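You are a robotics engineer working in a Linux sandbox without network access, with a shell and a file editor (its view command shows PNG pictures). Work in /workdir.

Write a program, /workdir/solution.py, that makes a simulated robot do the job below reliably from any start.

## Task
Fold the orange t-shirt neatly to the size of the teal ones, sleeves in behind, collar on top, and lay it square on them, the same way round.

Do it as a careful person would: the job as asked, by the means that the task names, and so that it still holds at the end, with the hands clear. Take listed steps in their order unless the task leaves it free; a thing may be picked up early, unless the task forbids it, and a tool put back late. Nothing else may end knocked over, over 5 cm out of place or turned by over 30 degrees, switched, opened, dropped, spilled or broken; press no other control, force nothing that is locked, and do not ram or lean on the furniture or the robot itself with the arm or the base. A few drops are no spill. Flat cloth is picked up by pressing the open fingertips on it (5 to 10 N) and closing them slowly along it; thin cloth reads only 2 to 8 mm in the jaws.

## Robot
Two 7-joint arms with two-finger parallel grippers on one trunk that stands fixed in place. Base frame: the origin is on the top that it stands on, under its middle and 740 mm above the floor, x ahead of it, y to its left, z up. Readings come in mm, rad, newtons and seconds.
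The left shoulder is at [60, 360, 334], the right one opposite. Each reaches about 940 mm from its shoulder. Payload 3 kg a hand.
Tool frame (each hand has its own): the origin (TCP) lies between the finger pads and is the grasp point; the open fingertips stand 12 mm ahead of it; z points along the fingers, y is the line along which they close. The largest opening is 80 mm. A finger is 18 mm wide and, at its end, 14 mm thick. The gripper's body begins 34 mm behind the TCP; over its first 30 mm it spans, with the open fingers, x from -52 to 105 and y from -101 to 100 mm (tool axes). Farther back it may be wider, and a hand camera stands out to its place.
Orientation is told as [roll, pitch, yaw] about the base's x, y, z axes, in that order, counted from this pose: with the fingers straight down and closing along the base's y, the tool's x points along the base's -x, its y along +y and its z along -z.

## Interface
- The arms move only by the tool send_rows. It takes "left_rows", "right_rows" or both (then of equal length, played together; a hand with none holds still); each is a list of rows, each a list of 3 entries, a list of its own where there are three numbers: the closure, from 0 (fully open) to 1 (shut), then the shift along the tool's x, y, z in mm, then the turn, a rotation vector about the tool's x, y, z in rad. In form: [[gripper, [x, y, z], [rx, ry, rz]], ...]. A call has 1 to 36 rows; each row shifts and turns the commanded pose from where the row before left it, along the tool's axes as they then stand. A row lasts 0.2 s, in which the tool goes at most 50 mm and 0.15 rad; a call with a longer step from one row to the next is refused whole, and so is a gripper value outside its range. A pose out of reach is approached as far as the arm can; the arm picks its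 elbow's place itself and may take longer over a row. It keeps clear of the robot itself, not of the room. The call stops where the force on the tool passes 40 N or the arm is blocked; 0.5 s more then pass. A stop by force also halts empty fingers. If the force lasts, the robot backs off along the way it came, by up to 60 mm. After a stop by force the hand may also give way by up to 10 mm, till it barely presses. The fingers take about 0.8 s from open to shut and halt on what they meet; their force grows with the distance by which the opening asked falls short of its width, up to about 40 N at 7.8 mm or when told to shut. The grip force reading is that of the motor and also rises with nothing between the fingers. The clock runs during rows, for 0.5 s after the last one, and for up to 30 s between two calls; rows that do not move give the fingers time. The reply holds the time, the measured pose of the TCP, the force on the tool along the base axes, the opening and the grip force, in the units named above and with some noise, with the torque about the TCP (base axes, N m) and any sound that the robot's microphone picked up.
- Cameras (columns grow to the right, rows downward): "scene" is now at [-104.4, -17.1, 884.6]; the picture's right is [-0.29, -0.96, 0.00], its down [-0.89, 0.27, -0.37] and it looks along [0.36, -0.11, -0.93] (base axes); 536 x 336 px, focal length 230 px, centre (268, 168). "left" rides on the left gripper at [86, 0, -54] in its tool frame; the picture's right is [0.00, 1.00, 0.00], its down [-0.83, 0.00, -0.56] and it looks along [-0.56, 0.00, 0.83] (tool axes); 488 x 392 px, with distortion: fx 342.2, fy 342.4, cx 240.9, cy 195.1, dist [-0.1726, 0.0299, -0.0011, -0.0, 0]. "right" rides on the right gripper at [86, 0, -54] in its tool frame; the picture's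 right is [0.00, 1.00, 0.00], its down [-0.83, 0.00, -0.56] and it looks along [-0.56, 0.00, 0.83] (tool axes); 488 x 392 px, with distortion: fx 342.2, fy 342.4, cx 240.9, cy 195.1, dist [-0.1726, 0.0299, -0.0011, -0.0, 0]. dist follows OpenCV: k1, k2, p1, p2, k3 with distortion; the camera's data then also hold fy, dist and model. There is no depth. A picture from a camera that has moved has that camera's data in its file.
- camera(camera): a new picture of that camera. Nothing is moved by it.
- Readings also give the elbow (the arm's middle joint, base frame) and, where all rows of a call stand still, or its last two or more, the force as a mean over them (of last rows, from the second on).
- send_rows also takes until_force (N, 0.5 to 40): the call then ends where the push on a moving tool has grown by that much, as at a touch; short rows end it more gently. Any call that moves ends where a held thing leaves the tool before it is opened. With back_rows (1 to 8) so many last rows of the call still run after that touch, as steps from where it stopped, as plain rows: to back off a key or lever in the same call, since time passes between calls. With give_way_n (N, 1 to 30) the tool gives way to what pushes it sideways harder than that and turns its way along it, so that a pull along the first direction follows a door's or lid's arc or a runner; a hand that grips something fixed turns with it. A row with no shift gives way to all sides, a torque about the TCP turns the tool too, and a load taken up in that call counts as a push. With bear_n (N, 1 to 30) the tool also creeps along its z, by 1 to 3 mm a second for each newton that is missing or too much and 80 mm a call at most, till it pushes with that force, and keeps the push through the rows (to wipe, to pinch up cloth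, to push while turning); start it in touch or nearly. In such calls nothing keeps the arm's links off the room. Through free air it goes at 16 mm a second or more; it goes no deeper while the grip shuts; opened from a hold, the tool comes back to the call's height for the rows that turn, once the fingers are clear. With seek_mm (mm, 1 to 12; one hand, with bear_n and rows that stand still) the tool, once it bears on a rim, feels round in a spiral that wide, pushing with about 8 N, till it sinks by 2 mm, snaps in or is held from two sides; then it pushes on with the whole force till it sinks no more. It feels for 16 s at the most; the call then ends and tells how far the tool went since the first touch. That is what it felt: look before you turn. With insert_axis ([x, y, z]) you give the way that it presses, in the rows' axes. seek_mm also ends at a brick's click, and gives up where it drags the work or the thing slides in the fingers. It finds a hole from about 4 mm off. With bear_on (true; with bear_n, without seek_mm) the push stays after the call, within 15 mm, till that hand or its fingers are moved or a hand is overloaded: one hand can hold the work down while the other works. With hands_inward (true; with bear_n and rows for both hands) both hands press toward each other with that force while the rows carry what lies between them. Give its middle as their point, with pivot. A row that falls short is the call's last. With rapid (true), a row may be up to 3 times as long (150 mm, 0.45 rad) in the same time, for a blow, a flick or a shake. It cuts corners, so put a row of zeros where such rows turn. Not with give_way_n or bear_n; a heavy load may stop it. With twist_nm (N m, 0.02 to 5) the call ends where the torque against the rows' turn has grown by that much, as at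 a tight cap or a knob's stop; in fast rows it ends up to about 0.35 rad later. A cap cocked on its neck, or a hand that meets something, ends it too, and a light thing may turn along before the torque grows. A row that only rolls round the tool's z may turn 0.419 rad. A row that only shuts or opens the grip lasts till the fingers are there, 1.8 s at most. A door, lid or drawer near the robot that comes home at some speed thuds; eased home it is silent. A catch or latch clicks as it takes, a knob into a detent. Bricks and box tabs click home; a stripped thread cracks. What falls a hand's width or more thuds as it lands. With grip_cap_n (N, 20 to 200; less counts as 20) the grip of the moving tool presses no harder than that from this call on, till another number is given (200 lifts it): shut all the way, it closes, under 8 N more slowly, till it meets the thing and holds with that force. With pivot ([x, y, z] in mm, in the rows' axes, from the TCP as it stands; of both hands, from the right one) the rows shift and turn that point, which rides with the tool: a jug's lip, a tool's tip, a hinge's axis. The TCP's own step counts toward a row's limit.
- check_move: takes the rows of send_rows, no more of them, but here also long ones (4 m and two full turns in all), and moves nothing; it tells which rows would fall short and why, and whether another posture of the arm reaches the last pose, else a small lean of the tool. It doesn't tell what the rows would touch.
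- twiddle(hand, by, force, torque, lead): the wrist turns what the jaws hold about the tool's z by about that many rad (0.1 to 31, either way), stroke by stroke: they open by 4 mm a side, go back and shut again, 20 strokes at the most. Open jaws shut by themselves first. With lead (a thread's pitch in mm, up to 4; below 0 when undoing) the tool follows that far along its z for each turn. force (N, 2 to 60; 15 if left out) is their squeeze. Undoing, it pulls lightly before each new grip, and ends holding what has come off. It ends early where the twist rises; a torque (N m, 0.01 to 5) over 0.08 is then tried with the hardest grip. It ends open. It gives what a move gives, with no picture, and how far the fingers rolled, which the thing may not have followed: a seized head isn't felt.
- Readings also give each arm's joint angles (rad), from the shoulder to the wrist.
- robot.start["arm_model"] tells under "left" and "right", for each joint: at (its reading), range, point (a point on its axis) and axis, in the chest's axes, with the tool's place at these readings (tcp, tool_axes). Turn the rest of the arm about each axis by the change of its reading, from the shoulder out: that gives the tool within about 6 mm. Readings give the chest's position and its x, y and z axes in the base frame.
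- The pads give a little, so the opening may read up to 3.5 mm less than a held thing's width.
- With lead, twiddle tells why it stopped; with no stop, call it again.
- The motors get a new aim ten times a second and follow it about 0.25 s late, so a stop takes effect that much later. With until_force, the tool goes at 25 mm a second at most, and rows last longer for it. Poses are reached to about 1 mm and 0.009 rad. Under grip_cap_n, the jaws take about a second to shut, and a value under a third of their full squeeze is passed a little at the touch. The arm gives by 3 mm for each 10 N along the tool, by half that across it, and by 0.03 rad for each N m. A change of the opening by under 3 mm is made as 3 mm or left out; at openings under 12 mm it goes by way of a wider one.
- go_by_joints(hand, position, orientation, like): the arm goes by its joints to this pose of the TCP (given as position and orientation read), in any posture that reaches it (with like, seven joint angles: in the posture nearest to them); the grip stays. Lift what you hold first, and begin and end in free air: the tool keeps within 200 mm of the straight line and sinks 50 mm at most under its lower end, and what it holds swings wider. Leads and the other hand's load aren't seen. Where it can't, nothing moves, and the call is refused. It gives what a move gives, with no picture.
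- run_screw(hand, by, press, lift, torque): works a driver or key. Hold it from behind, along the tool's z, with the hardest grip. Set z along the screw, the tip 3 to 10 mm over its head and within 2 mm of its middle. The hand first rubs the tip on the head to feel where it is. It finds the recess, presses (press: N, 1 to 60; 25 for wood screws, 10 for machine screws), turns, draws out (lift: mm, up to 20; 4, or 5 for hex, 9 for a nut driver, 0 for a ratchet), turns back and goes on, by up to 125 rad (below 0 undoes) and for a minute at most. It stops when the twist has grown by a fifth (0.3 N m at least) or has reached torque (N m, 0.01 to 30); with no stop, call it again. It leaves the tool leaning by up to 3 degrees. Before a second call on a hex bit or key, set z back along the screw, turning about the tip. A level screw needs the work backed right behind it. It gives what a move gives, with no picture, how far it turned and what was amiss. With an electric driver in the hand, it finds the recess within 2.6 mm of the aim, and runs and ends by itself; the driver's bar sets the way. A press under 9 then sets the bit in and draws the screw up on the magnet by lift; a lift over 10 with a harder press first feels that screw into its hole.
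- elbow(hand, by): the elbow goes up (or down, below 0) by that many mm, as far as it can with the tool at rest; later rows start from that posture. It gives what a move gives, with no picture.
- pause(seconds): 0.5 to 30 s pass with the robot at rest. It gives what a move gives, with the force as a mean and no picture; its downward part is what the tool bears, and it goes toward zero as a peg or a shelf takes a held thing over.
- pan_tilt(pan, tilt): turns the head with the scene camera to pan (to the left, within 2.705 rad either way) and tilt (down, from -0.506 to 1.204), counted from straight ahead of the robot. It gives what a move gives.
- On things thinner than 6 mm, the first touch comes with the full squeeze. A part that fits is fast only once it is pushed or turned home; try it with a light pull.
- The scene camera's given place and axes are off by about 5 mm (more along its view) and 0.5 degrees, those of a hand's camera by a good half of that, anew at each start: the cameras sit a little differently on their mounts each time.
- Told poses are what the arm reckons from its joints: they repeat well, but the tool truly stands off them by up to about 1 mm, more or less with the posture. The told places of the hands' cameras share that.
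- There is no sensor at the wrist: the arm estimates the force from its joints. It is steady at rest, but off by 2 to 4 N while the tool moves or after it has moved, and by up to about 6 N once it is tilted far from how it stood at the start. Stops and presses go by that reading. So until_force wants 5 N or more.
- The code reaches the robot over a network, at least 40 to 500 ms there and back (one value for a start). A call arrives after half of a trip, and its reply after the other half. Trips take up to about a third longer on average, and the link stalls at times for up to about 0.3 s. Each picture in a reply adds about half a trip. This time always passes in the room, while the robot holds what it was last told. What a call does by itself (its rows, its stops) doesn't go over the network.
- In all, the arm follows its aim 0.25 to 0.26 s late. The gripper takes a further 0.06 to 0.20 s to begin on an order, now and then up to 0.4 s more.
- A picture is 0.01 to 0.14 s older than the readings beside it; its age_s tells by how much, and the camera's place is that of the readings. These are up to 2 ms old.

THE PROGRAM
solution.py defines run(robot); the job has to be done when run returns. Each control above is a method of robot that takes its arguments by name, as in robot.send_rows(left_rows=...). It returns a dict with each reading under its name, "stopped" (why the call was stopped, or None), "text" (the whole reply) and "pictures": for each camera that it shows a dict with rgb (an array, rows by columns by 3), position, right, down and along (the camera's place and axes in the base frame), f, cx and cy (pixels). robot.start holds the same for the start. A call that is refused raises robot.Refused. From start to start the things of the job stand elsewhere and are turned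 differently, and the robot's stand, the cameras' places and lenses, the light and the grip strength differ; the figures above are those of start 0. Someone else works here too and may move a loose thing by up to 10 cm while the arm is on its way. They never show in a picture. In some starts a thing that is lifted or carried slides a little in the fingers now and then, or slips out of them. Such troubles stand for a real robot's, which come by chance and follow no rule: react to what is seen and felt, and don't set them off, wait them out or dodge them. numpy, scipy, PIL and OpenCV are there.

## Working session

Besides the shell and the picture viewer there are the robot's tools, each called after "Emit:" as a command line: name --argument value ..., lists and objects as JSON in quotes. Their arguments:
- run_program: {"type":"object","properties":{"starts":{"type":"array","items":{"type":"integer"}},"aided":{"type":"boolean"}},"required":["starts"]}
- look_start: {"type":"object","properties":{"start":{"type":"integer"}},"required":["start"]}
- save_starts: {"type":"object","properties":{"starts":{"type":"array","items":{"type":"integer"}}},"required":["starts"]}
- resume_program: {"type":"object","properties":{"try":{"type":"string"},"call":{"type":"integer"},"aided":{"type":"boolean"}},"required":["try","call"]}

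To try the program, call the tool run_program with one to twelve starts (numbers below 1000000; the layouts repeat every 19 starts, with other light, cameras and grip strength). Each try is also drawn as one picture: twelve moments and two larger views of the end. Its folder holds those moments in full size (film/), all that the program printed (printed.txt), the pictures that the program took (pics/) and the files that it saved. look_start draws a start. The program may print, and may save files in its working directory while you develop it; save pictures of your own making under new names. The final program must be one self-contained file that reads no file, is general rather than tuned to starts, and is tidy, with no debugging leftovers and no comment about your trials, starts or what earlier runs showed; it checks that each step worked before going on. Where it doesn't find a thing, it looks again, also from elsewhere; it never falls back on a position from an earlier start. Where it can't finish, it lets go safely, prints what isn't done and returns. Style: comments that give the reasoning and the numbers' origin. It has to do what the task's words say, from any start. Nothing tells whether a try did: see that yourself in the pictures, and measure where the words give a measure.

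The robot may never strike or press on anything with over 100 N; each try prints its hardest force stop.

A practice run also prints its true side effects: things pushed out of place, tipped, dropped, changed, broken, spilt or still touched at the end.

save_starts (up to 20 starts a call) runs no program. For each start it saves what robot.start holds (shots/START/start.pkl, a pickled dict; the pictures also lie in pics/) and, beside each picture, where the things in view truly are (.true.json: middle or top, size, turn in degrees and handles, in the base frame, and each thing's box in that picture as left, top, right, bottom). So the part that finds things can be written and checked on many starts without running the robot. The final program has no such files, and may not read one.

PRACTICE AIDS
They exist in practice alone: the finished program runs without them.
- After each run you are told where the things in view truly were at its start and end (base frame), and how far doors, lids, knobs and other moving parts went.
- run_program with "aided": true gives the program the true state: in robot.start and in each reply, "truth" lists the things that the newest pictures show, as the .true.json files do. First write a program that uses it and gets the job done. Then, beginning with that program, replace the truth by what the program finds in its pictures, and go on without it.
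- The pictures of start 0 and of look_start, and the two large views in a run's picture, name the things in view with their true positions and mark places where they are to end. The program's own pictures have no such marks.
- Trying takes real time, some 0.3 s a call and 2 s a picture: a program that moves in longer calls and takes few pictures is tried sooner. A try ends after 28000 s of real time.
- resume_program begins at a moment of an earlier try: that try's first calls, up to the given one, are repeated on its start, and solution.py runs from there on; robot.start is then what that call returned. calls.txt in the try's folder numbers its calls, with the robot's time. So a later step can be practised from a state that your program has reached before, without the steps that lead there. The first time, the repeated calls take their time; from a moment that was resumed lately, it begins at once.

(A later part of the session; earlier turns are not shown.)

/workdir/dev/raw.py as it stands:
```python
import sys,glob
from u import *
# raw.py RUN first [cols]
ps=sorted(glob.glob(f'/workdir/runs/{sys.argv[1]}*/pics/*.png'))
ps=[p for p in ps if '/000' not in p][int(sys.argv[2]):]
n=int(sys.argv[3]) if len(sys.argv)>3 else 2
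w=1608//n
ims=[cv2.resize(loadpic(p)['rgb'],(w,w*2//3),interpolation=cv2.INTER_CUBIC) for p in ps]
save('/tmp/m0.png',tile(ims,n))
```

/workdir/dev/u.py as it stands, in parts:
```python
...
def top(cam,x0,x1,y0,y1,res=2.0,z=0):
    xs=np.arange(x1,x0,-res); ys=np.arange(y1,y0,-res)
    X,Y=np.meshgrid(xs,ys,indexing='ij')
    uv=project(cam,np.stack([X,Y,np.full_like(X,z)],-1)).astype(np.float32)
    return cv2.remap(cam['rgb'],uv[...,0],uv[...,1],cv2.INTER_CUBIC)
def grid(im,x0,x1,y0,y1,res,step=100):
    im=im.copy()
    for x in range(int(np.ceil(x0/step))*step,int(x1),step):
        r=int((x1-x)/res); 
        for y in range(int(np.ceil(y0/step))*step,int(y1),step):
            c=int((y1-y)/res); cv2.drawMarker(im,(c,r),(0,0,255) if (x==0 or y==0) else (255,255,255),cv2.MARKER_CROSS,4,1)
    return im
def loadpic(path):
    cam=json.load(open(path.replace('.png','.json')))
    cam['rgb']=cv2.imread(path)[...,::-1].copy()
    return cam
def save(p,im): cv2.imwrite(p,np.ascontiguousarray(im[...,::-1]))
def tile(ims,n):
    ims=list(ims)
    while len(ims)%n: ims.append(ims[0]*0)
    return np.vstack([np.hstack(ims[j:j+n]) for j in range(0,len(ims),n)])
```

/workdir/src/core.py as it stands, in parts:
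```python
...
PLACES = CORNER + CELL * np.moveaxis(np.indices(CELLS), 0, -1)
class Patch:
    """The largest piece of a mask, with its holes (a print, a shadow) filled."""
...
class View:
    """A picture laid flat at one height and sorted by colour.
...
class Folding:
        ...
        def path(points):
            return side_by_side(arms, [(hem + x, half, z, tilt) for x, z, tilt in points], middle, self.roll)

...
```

View /tmp/m0.png

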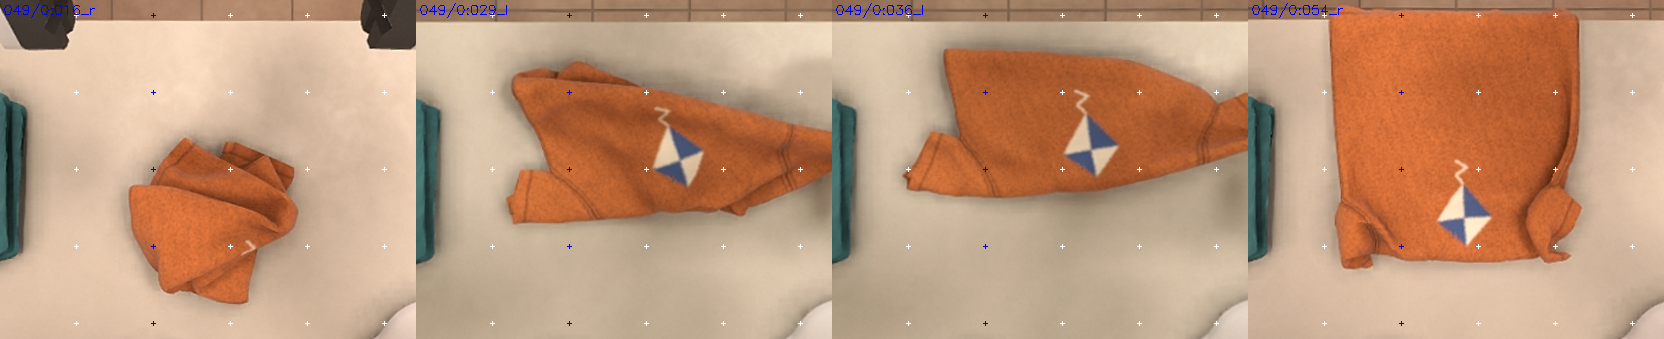

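```bash
cd /workdir/dev; cat > tv.py <<'E'
import sys,glob
from u import *
# tv.py run/start/pic,... res box cols [z]
res=float(sys.argv[2]); box=[float(v) for v in sys.argv[3].split(',')]; ims=[]
for name in sys.argv[1].split(','):
    r,s,n=name.split('/')
    c=loadpic(glob.glob(f'/workdir/runs/{r}_start{s}/pics/{int(n):03d}*.png')[0])
    im=grid(top(c,*box,res,float(sys.argv[5]) if len(sys.argv)>5 else 5),*box,res); cv2.putText(im,name,(3,14),0,.45,(0,0,255),1); ims.append(im)
save('/tmp/m0.png',tile(ims,int(sys.argv[4])))
E
ls ../runs/049_start0/pics/*.png | xargs -n1 basename | tr '\n' ' '; python tv.py 049/1/71,049/1/86,049/1/98,049/1/119,049/0/74,049/0/89,049/0/101,049/0/122 1.4 60,520,-330,260 4
```

```text
000_left.png 000_right.png 000_scene.png 005_left.png 007_left.png 011_right.png 012_scene.png 014_right.png 016_right.png 020_right.png 029_left.png 036_left.png 040_left.png 054_right.png 060_left.png 074_right.png 079_left.png 089_right.png 092_right.png 101_right.png 104_left.png 122_right.png 
```

View /tmp/m0.png

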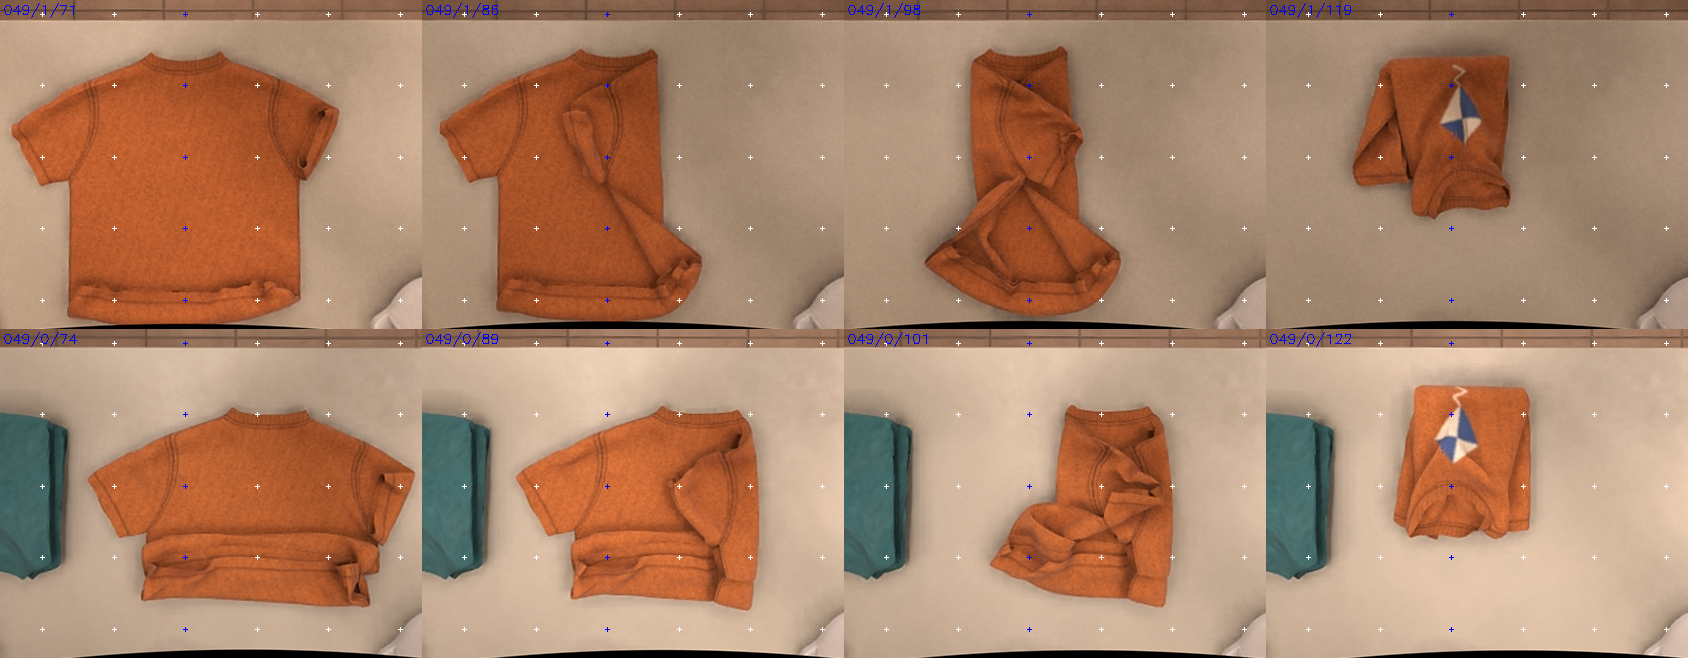

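```bash
cd /workdir/dev; ls ../runs/036_start13/pics/*.png | xargs -n1 basename | tr '\n' ' '; cat ../runs/036_start13/log.txt | sed 's/q\[[^]]*\]//g; s/  */ /g' | cut -c1-150 | tail -40; tail -60 ../runs/036_start13/solution.py; python raw.py 036_start13 0 4
```

```text
068_right.png 079_scene.png 081_scene.png 083_scene.png 089_right.png jump t=134.9 right [ 500. -480. 300.] [-0.3 -0.2 -0. 2.4 0. 1. -0.8] 
jump t=137.1 left [350. 170. 200.] [ 0.6 -0.4 0. 2.9 -0. 0.7 -1. ] 
jump t=139.4 right [ 350. -129. 200.] [ 0.7 -0.3 0. 2.8 0. 0.7 -0.9] 
t=140.9 r=2 n=4 l [283. 96. 90.] e0 F0 g36.2 r [266. -56. 90.] e0 F1 g36.2 
t=142.1 r=4 n=3 l [284. 96. 14.] e1 F1 g60.2 r [266. -56. 14.] e0 F2 g60.4 
t=143.4 r=8 n=3 l [284. 96. 4.] e3 F10 g60.1 r [266. -56. 4.] e3 F5 g60.2 
t=146.0 r=19 n=1 l [284. 96. 5.] e4 F8 g4.6 r [267. -56. 4.] e4 F9 g3.8 
t=152.6 r=59 n=20 l [560. 96. 431.] e1 F0 g4.4 r [560. -56. 430.] e1 F-2 g3.8 
pic scene [[631, 64, 61], [647, -65, 54], [578, 29, 348], [589, 21, 378]] [549.0, 18.0, 426.0] 0.12 451.0
t=157.3 r=31 n=19 l [330. 96. 51.] e1 F-1 g4.4 r [330. -56. 50.] e0 F-1 g3.8 
pic scene [[539, 72, -187], [544, -37, -195], [413, 28, 20], [391, 14, 30]] [319.0, 18.0, 47.0] 0.29 70.0
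t=160.5 r=21 n=12 l [161. 97. 230.] e1 F-2 g4.4 r [160. -57. 231.] e1 F-1 g3.8 
pic scene [[381, 103, 17], [393, -49, 8], [196, 23, 147], [207, 25, 176]] [150.0, 19.0, 228.0] 0.36 249.0
t=164.3 r=33 n=15 l [413. 96. 40.] e1 F-1 g4.4 r [412. -56. 41.] e1 F-1 g3.8 
t=167.1 r=21 n=7 l [447. 126. 150.] e0 F-1 g44.4 r [447. -86. 150.] e0 F-1 g43.9 
jump t=171.8 left [501. 480. 300.] [-0.2 -0.2 -0. 2.4 -0. 1. -0.8] 
jump t=174.9 right [400. 0. 440.] [0.5 0.1 0.1 1.6 0.4 1.9 0.7] 
pic right [[380, 110, 10], [392, -40, 9], [403, 33, 4], [396, 101, 9]] [470.0, 13.0, 2.0] 0.35 34.0
        g=1-gap/80
        z={h:z0+9*abs(R[2,0])+(gap/2+7)*abs(R[2,1]) for h,(p,R) in pts.items()}
        s.go({h:[([*p,z[h]+40],R,g),([*p,z[h]+13],R)] for h,(p,R) in pts.items()})
        f0={h:s.last[h+'_ft_force'][2] for h in pts}
        try:
            s.go({h:[([*p,z[h]],R,g,2),(None,)] for h,(p,R) in pts.items()})
            for k in range(int((z0-zmin)/step+.5)):
                light={h:s.last[h+'_ft_force'][2]-f0[h]<2.5 for h in pts}
                if not any(light.values()): break
                s.go({h:[(s.aim[h][0]-[0,0,step*light[h]],),(None,)] for h in pts})
        except Short: pass
        for k in range(3):
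            try: s.go({h:[(None,None,1)] for h in pts},tol=12)
            except Short: pass
            if max(s.gap(h) for h in pts)<15: break
        if min(s.gap(h) for h in pts)<1: raise Short('empty')
    def look(s,h,x=370,y=0,z=440):
        s.park(other(h)); s.jump(h,[x,y,z],ori(0,0.59,0)); s.pic(h)
        return np.array(s.truth['own_corners'])[:,:2],np.array(s.truth['neck'][:2])
def arc(p,R,d,Lf,z1,t1=.6,loss=10):
    p=V(*p); d=V(*d); c=p+d*Lf; L=Lf-loss; a1=np.pi-np.arcsin(min(z1/L,.9)); out=[]
    for f in np.linspace(0,1,7)[1:]:
        a=a1*f; r=Lf-loss*f; out.append(([*(c-d*r*np.cos(a)),3*(1-f)+r*np.sin(a)],turn(d,t1*f)@R))
    return out
def drop(w,d,R,gap=36):
    x=V(*w[0]); d=V(*d,0); return [(None,None,1-gap/80),(x+d*25+[0,0,25],),(x+d*35+[0,0,90],R)]
def run(robot):
    try: job(robot)
    except Short as e: log('ABORT',e); robot.camera(camera='scene')
def pair(h,p,t0=0,yaw=np.pi/2):
    """closing along x, camera outward; the wrist leans away from the robot as far as the elbow needs"""
    for t in np.arange(t0,.8,.03):
        R=turn((1,0),t)@ori(0,0,-SG[h]*yaw)
        if posture(h,p,R)[3]<2.92: break
    return R
def two(b,pts,yc=0,**k):
    W={}
    for h,sg in SG.items():
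        W[h]=[]; last=b.aim[h][0]
        for x,w,z,*t in pts:
            q=V(x,yc+sg*w,z); n=int(np.ceil(np.linalg.norm(q-last)/110))
            W[h]+=[(last+(q-last)*j/n,pair(h,last+(q-last)*j/n,*t)) for j in range(1,n+1)]; last=q
    n=min(len(w) for w in W.values())
    if any(len(w)!=n for w in W.values()): W={h:[(V(x,yc+sg*w,z),pair(h,V(x,yc+sg*w,z),*t)) for x,w,z,*t in pts] for h,sg in SG.items()}
    b.go(W,**k)
def off(b,x,w,z,yc=0):
    b.go({h:[(None,None,.55),(b.aim[h][0]+[0,0,35],),([x,yc+sg*w,z],pair(h,[x,yc+sg*w,z]))] for h,sg in SG.items()},tol=30)
def job(robot):
    b=Bot(robot); yc=20
    b.park('right')
    R={h:ori(0,0,-sg*np.pi/2) for h,sg in SG.items()}; P={'left':V(283,96),'right':V(266,-56)}
    for h in SG: b.jump(h,[350,yc+SG[h]*150,200],R[h])
    b.go({h:[([*P[h],90],)] for h in SG})
    b.pinch({h:(P[h],R[h]) for h in SG},gap=60)
    two(b,[(290,76,60),(380,76,200),(480,76,430),(560,76,430)],yc,step=36); b.pic('scene')
    two(b,[(560,76,150),(500,76,60),(330,76,50)],yc,step=36); b.pic('scene')
    two(b,[(220,76,110),(160,76,230)],yc,step=30); b.pic('scene')
    two(b,[(190,76,215),(280,76,190),(350,76,130),(395,76,70,.4),(412,76,40,.6)],yc,step=30)
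    b.go({h:[(None,None,.45),(b.aim[h][0]+[25,0,25],),(b.aim[h][0]+[35,SG[h]*30,110],R[h])] for h in SG})
    b.look('right',x=400)
```

View /tmp/m0.png

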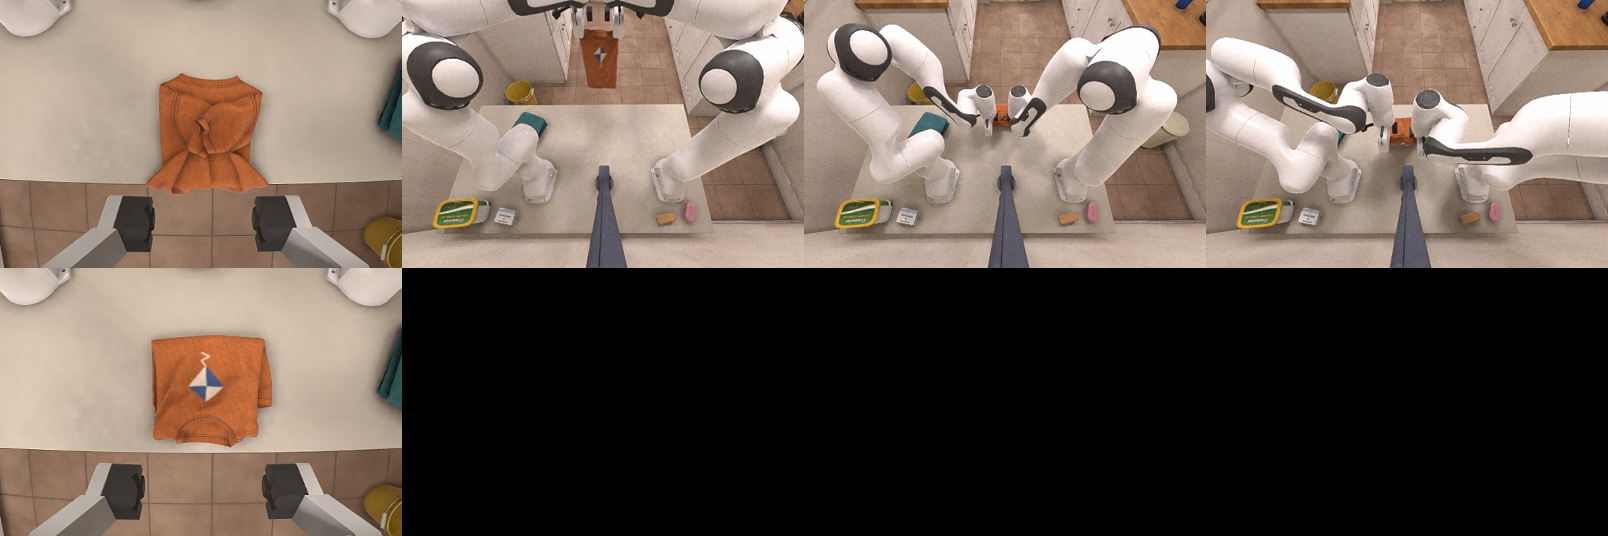

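```bash
cd /workdir/dev; ls ../runs/047_start13/pics/*.png | xargs -n1 basename | tr '\n' ' '; cat ../runs/047_start13/log.txt | cut -c1-170 | tail -40; tail -26 ../runs/047_start13/solution.py; cat ../runs/047_start13/printed.txt | tail; python raw.py 047_start13 0 3; nproc
```

```text
092_right.png 100_right.png 102_scene.png 103_right.png 105_scene.png 106_right.png 108_right.png 111_left.png jump t=179.2 r=5 r [600 200 230] F-1 g43.9 u203 q[ 0.6  1.   0.2  0.7  0.1  1.5 -1.8] 
jump t=181.8 r=7 l [335 115 120] F0 g44.4 u-36 q[ 0.7 -0.1 -0.   2.9  0.2  0.3  0.5] 
send t=183.0 r=12 l [335 115  18] F1 g56.4 u66 q[0.7 0.3 0.2 2.8 0.8 0.  0.1] 
send t=184.5 r=23 l [335 114   5] F6 g56.5 u87 q[ 0.6  0.4  0.3  2.7  0.8 -0.   0. ] 
send t=186.7 r=46 l [336  93   6] F13 g7.4 u80 q[ 0.7  0.4  0.2  2.7  0.8 -0.   0.1] 
send t=187.6 r=53 l [336  93   6] F13 g7.4 u80 q[ 0.7  0.4  0.2  2.7  0.8 -0.   0.1] 
pic right [[375, 106, 13], [392, -40, 9], [403, 34, 4], [393, 100, 8]] [469.0, 15.0, 2.0] 0.33 41.0
send t=190.8 r=86 l [305 330  60] F-2 g7.3 u-6 q[-0.2  0.   0.3  2.9  0.3  0.7 -0.2] 
pic scene [[343, 339, 46], [355, 192, 8], [364, 267, 2], [356, 335, 21]] [431.0, 253.0, 2.0] 0.32 89.0
pic right [[343, 339, 46], [355, 192, 8], [364, 267, 2], [356, 335, 21]] [431.0, 253.0, 2.0] 0.32 89.0
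send t=193.0 r=110 l [305 429  90] F-1 g7.3 u-45 q[-0.4 -0.1  0.1  2.9  0.1  0.7 -0.5] 
pic scene [[346, 427, 79], [333, 292, 9], [355, 359, 12], [349, 379, 48]] [404.0, 341.0, 2.0] 0.29 117.0
pic right [[346, 427, 79], [333, 292, 9], [355, 359, 12], [349, 379, 48]] [404.0, 341.0, 2.0] 0.29 117.0
send t=195.5 r=141 l [324 544  57] F0 g7.3 u11 q[-0.5  0.1 -0.1  2.8  0.3  0.4 -1.3] 
pic right [[365, 533, 58], [339, 373, 32], [365, 393, 42], [366, 479, 46]] [418.0, 427.0, 14.0] 0.31 81.0
send t=198.3 r=164 l [337 577 160] F-2 g50.0 u-65 q[-0.5 -0.2 -0.2  2.7  0.1  0.8 -1.1] 
jump t=200.7 r=167 l [420 480 400] F-1 g50.0 u-35 q[-0.4 -0.1  0.1  2.  -0.2  2.  -0.2] 
pic left [[367, 537, 53], [339, 373, 31], [365, 393, 42], [367, 479, 47]] [419.0, 424.0, 12.0] 0.32 79.0
                log('jump' if n=='go_by_joints' else n[:4],'t=%.1f r=%.0f'%(L['time'],_t.time()-s.t0),*map(one,hs),(L['stopped'] or '')[:90],*[l[:230] for l in L['text'].split('\n') if 'short' in l])
            return L
        return g
def run(robot):
    j=Job(Spy(robot)); a=j.arms; h='left'
    try:
        a.jump('right',(600,200,230),tool_axes(pitch=-.3,yaw=2.55))
        n=vec(0,1); op=56.; p=vec(335,143-op/2)
        R=lean(n,.1)@tool_axes()
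        a.jump(h,(*p,120),R)
        a.move({h:[((*p,50),None,op),((*p,18),)]})
        a.move({h:[((*p,3),None,None,3),(None,)]})
        q=p-n*(op/2-6)
        a.move({h:[((*q,2),None,12.,5),(None,None,0.),(None,)]})
        a.move({h:[(None,None,0.)]}); a.picture('right')
        C=vec(300,484); d=way(np.radians(68))
        def P(x,y,z,yaw,t=.2):
            tip=vec(x,y,z); return (tip,eased(h,tip,lean(way(yaw+np.pi/2),t)@tool_axes(yaw=yaw),way(yaw)))
        a.carry({h:[P(335,130,22,0),P(315,260,25,0),P(305,330,60,0)]},25); a.picture('scene'); a.picture('right')
        a.carry({h:[P(303,380,90,-.1),P(305,430,90,-.2)]},20); a.picture('scene'); a.picture('right')
        a.carry({h:[P(318,510,70,-.38),P(*(C+65*d),56,-.38)]},20); a.picture('right')
        e=C+65*d
        a.move({h:[P(*(e+20*d),58,-.38)+(50.,4),P(*(e+35*d),75,-.38),P(*(e+35*d),160,-.38)]},25,slack=30)
        a.jump(h,(420,480,400),tool_axes(pitch=.7)); a.picture(h)
    except Trouble as e:
        log('TROUBLE',e); a.picture('scene')
2
```

View /tmp/m0.png

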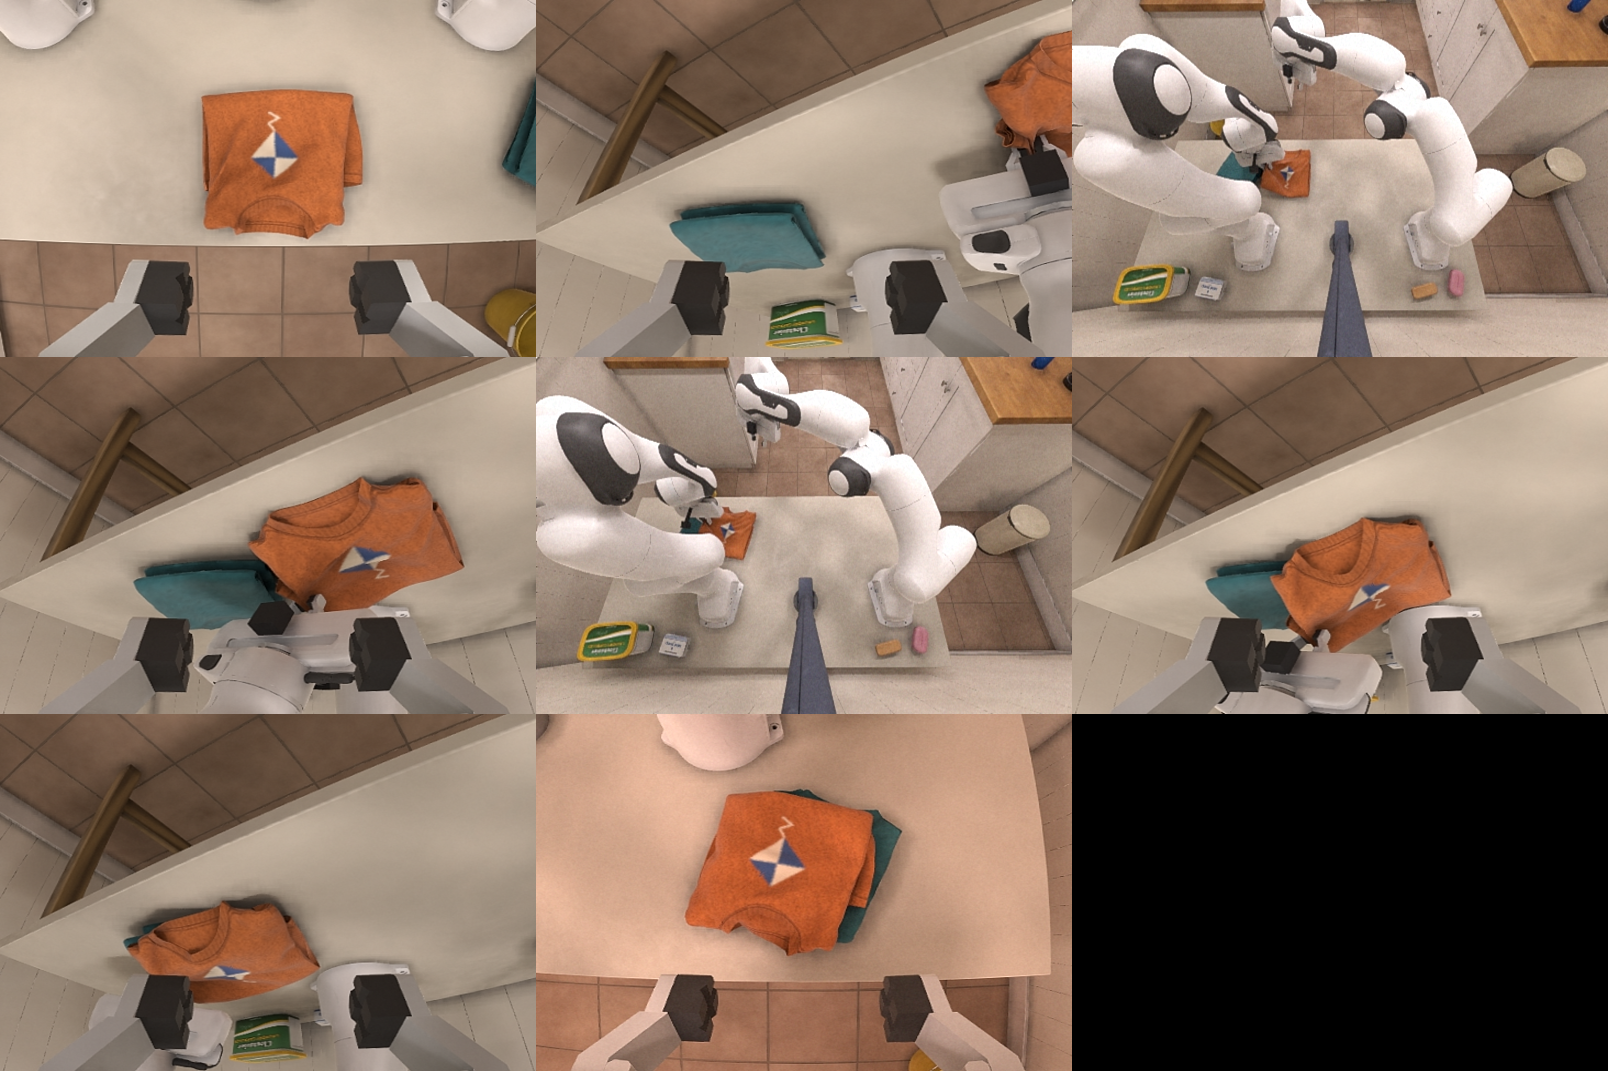

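```bash
cd /workdir/dev; cat > wl.py <<'E'
import sys,glob; sys.path.insert(0,'../src')
import u
from core import *
out=[]
for r in sys.argv[1].split(','):
  for d in sorted(glob.glob(f'/workdir/runs/{r}_start*'),key=lambda d:int(d.split('start')[-1])):
    for p in sorted(glob.glob(d+'/pics/*_left.png')):
        c=u.loadpic(p)
        if '/000' in p or c['position'][2]<400 or c['along'][2]>-.9 or c['position'][1]>200: continue
        v=View(c); cl=Patch(v.orange&(PLACES[...,0]<560))
        if cl.area>20000 and np.ptp(cl.points[:,1])>360: out.append('%s/%s/%s'%(r,d.split('start')[-1],p.split('/')[-1][:3]))
print(','.join(out)); print(len(out))
E
python wl.py 040,041,042,043,044,049
```

```text
041/0/018,041/1/017,041/6/019,044/0/023,044/1/022,044/6/023,044/10/021,044/14/023,044/16/023,049/0/029,049/0/036,049/1/026,049/1/033,049/6/025,049/6/032,049/6/049,049/6/056,049/6/079,049/13/074,049/13/090,049/14/028,049/18/025,049/18/032,049/18/049,049/18/066,049/18/082
26
```

```bash
cd /workdir/dev; python tv.py 041/0/018,041/1/017,041/6/019,044/0/023,044/1/022,044/6/023,044/10/021,044/14/023,044/16/023,049/0/029,049/0/036,049/1/026,049/1/033,049/6/025,049/6/032,049/6/049,049/6/056,049/6/079,049/13/074,049/13/090,049/14/028,049/18/025,049/18/032,049/18/049,049/18/066,049/18/082 1.7 130,480,-330,240 5
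```

```text
(no output)
```

View /tmp/m0.png

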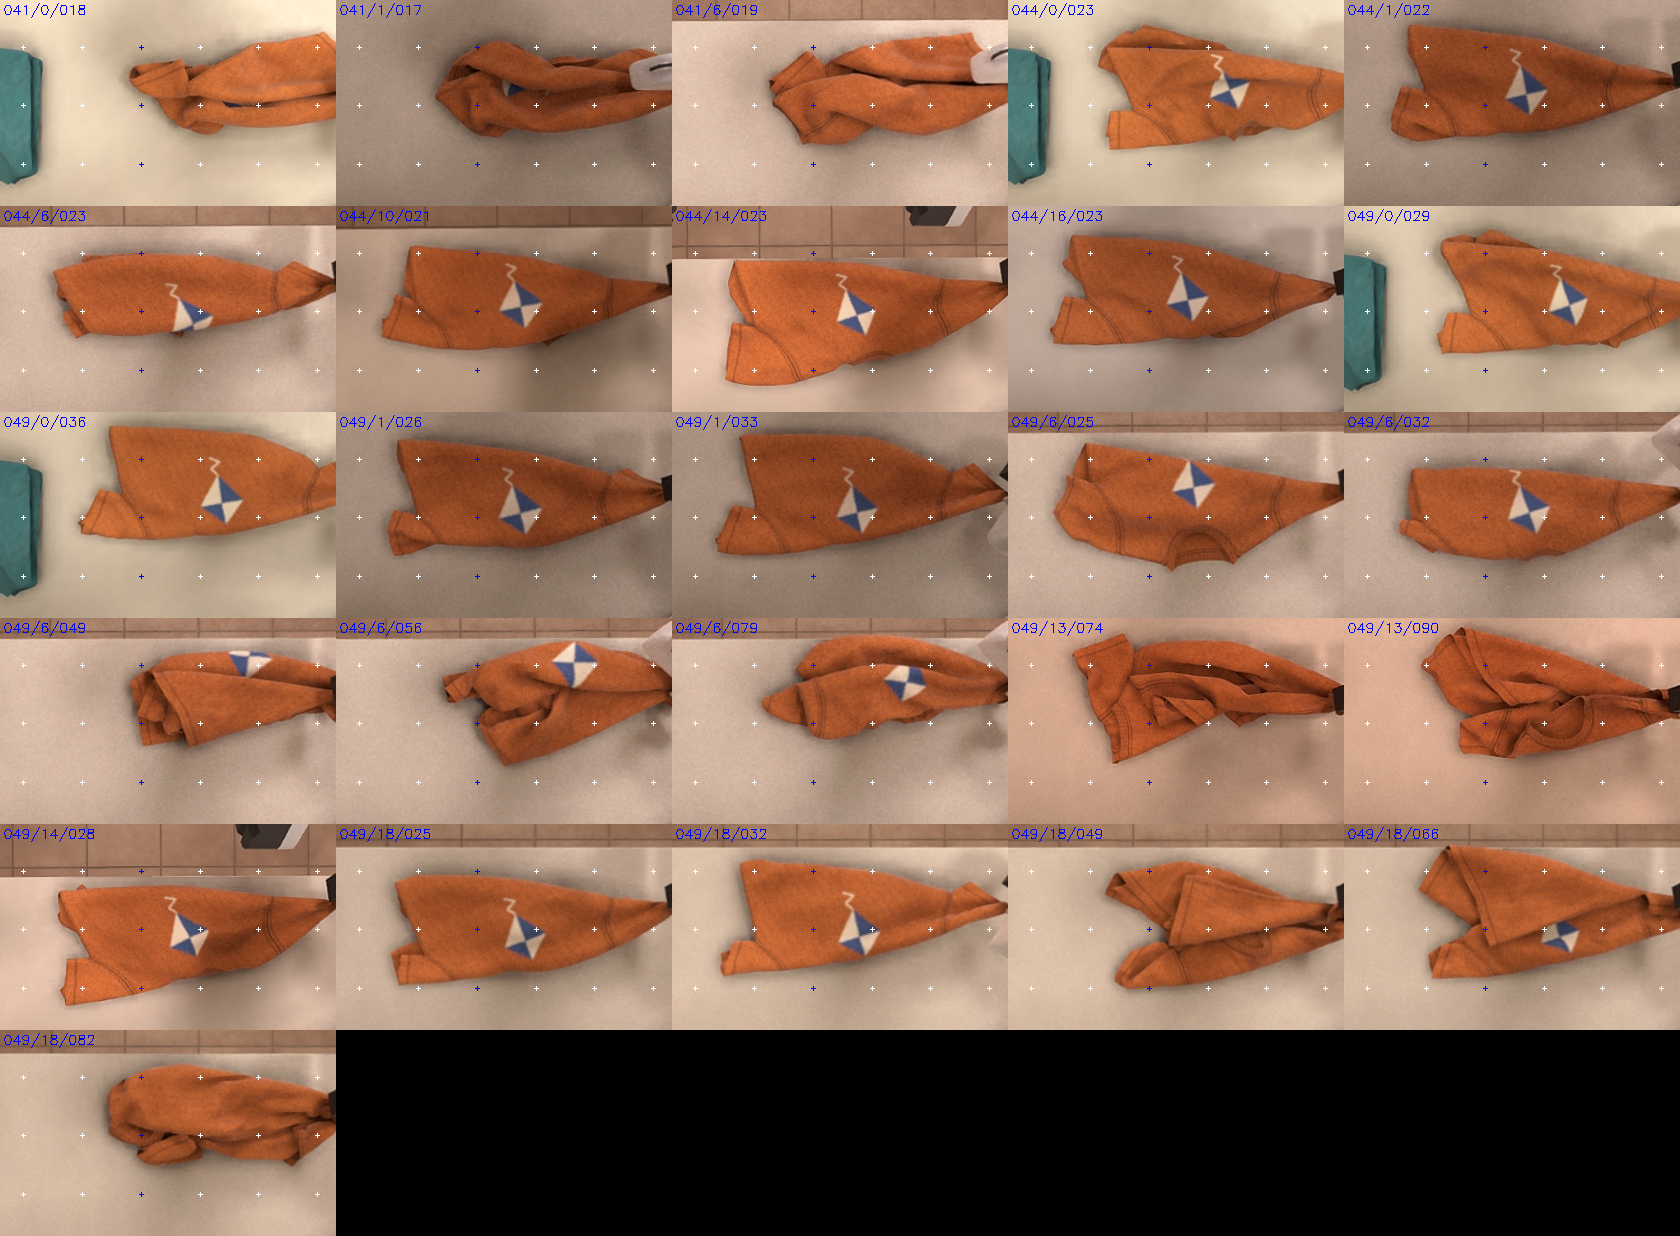

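```bash
cd /workdir/dev; cat w4.py; python w4.py 049; head -20 ../runs/049_start13/log.txt | cut -c1-140
```

```text
import sys,glob,re; sys.path.insert(0,'../src')
import u
from core import *
ims=[]
for d in sorted(glob.glob('/workdir/runs/044_*'))+sorted(glob.glob('/workdir/runs/049_*')):
    ps=[p for p in sorted(glob.glob(f'{d}/pics/*right.png')) if '/000' not in p]
    cs=[u.loadpic(p) for p in ps]
    k=next(i for i,c in enumerate(cs) if c['position'][2]<300)
    hi,lo=cs[k-1],cs[k]
    L=open(d+'/log.txt').read()
    tr=eval(re.search(r'pic right (\[\[.*?\]\])',L).group(1))
    m=re.search(r'send t=\S+ r=\S+ r \[\s*(-?\d+)\s+(-?\d+)',L); p=vec(int(m.group(1)),int(m.group(2)))
    # turn the picture so that all heaps lie alike
    a=heading(vec(*tr[3][:2])-tr[2][:2]); e1=way(a); e2=left_of(e1); o=vec(*tr[3][:2])
    ii,jj=np.indices((400,400)); P=o+((60-ii*.35)[...,None]*e1+(70-jj*.35)[...,None]*e2)
    im=sample(hi,P,3).astype(np.uint8).copy()
    px=lambda q:(int((70-(q-o)@e2)/.35),int((60-(q-o)@e1)/.35))
    ac=unit(vec(*lo['right'][:2])); al=left_of(ac)
    for s in (1,-1):
        cv2.polylines(im,[np.array([px(p+s*ac*t+al*w) for t,w in ((16,9),(30,9),(30,-9),(16,-9))])],True,(0,255,0),1)
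    cv2.circle(im,px(o),3,(0,0,255),-1)
    cv2.putText(im,d.split('/')[-1],(3,14),0,.5,(0,0,255),1); ims.append(im)
u.save('/tmp/m0.png',u.tile(ims,4))
pan_ t=1.4 r=1 
jump t=4.1 r=4 r [ 439 -481  320] F1 g80.0 u-143 q[-0.3 -0.5 -0.   2.5 -0.   1.1 -0.8] 
jump t=6.3 r=6 l [401 460 400] F-2 g80.0 u-78 q[-0.2 -0.2 -0.   2.1 -0.   1.9  0. ] 
pic left [[326, 82, 3], [286, 35, 2], [234, 87, 1], [371, -49, 2]] [258.0, -8.0, 2.0] 0.22 65.0
jump t=8.5 r=10 l [440 480 320] F-1 g80.0 u-143 q[-0.3 -0.5 -0.   2.5 -0.   1.1 -0.8] 
jump t=11.3 r=14 r [395   0 440] F-1 g80.0 u19 q[0.3 0.1 0.4 1.6 0.3 1.9 0.7] 
pic right [[326, 82, 3], [286, 35, 2], [234, 87, 1], [371, -49, 2]] [258.0, -8.0, 2.0] 0.22 65.0
pic scene [[326, 82, 3], [286, 35, 2], [234, 87, 1], [371, -49, 2]] [258.0, -8.0, 2.0] 0.22 65.0
edge 487.0 True 0.0 [298.63630366 479.5147047 ]
pic right [[326, 82, 3], [286, 35, 2], [234, 87, 1], [371, -49, 2]] [258.0, -8.0, 2.0] 0.22 65.0
jump t=13.2 r=19 r [389  41 380] F1 g80.0 u39 q[0.4 0.2 0.3 1.7 0.3 1.7 0.7] 
pic right [[326, 82, 3], [286, 35, 2], [234, 87, 1], [371, -49, 2]] [258.0, -8.0, 2.0] 0.22 65.0
jump t=17.0 r=25 r [361 -37 130] F-0 g80.0 u1 q[ 0.7  0.   0.2  2.6 -0.   0.5 -1.3] 
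pic right [[326, 82, 3], [286, 35, 2], [234, 87, 1], [371, -49, 2]] [258.0, -8.0, 2.0] 0.22 65.0
send t=18.6 r=54 r [361 -37  16] F0 g32.0 u83 q[ 0.7  0.4  0.1  2.5 -0.2  0.2 -1.2] 
send t=20.1 r=95 r [361 -37   6] F14 g32.2 u90 q[ 0.7  0.4  0.1  2.5 -0.2  0.2 -1.2] 
send t=21.9 r=157 r [361 -36   6] F13 g0.0 u90 q[ 0.7  0.4  0.1  2.5 -0.2  0.2 -1.2] 
send t=24.6 r=212 r [361 -36   8] F2 g43.8 u90 q[ 0.7  0.4  0.1  2.5 -0.2  0.2 -1.2] 
send t=26.0 r=235 r [371 -57  91] F-1 g43.9 u29 q[ 0.6  0.1  0.2  2.6 -0.1  0.4 -1.3] 
jump t=29.5 r=239 r [375   1 440] F-2 g43.9 u-0 q[0.6 0.  0.1 1.7 0.4 1.8 0.7] 
```

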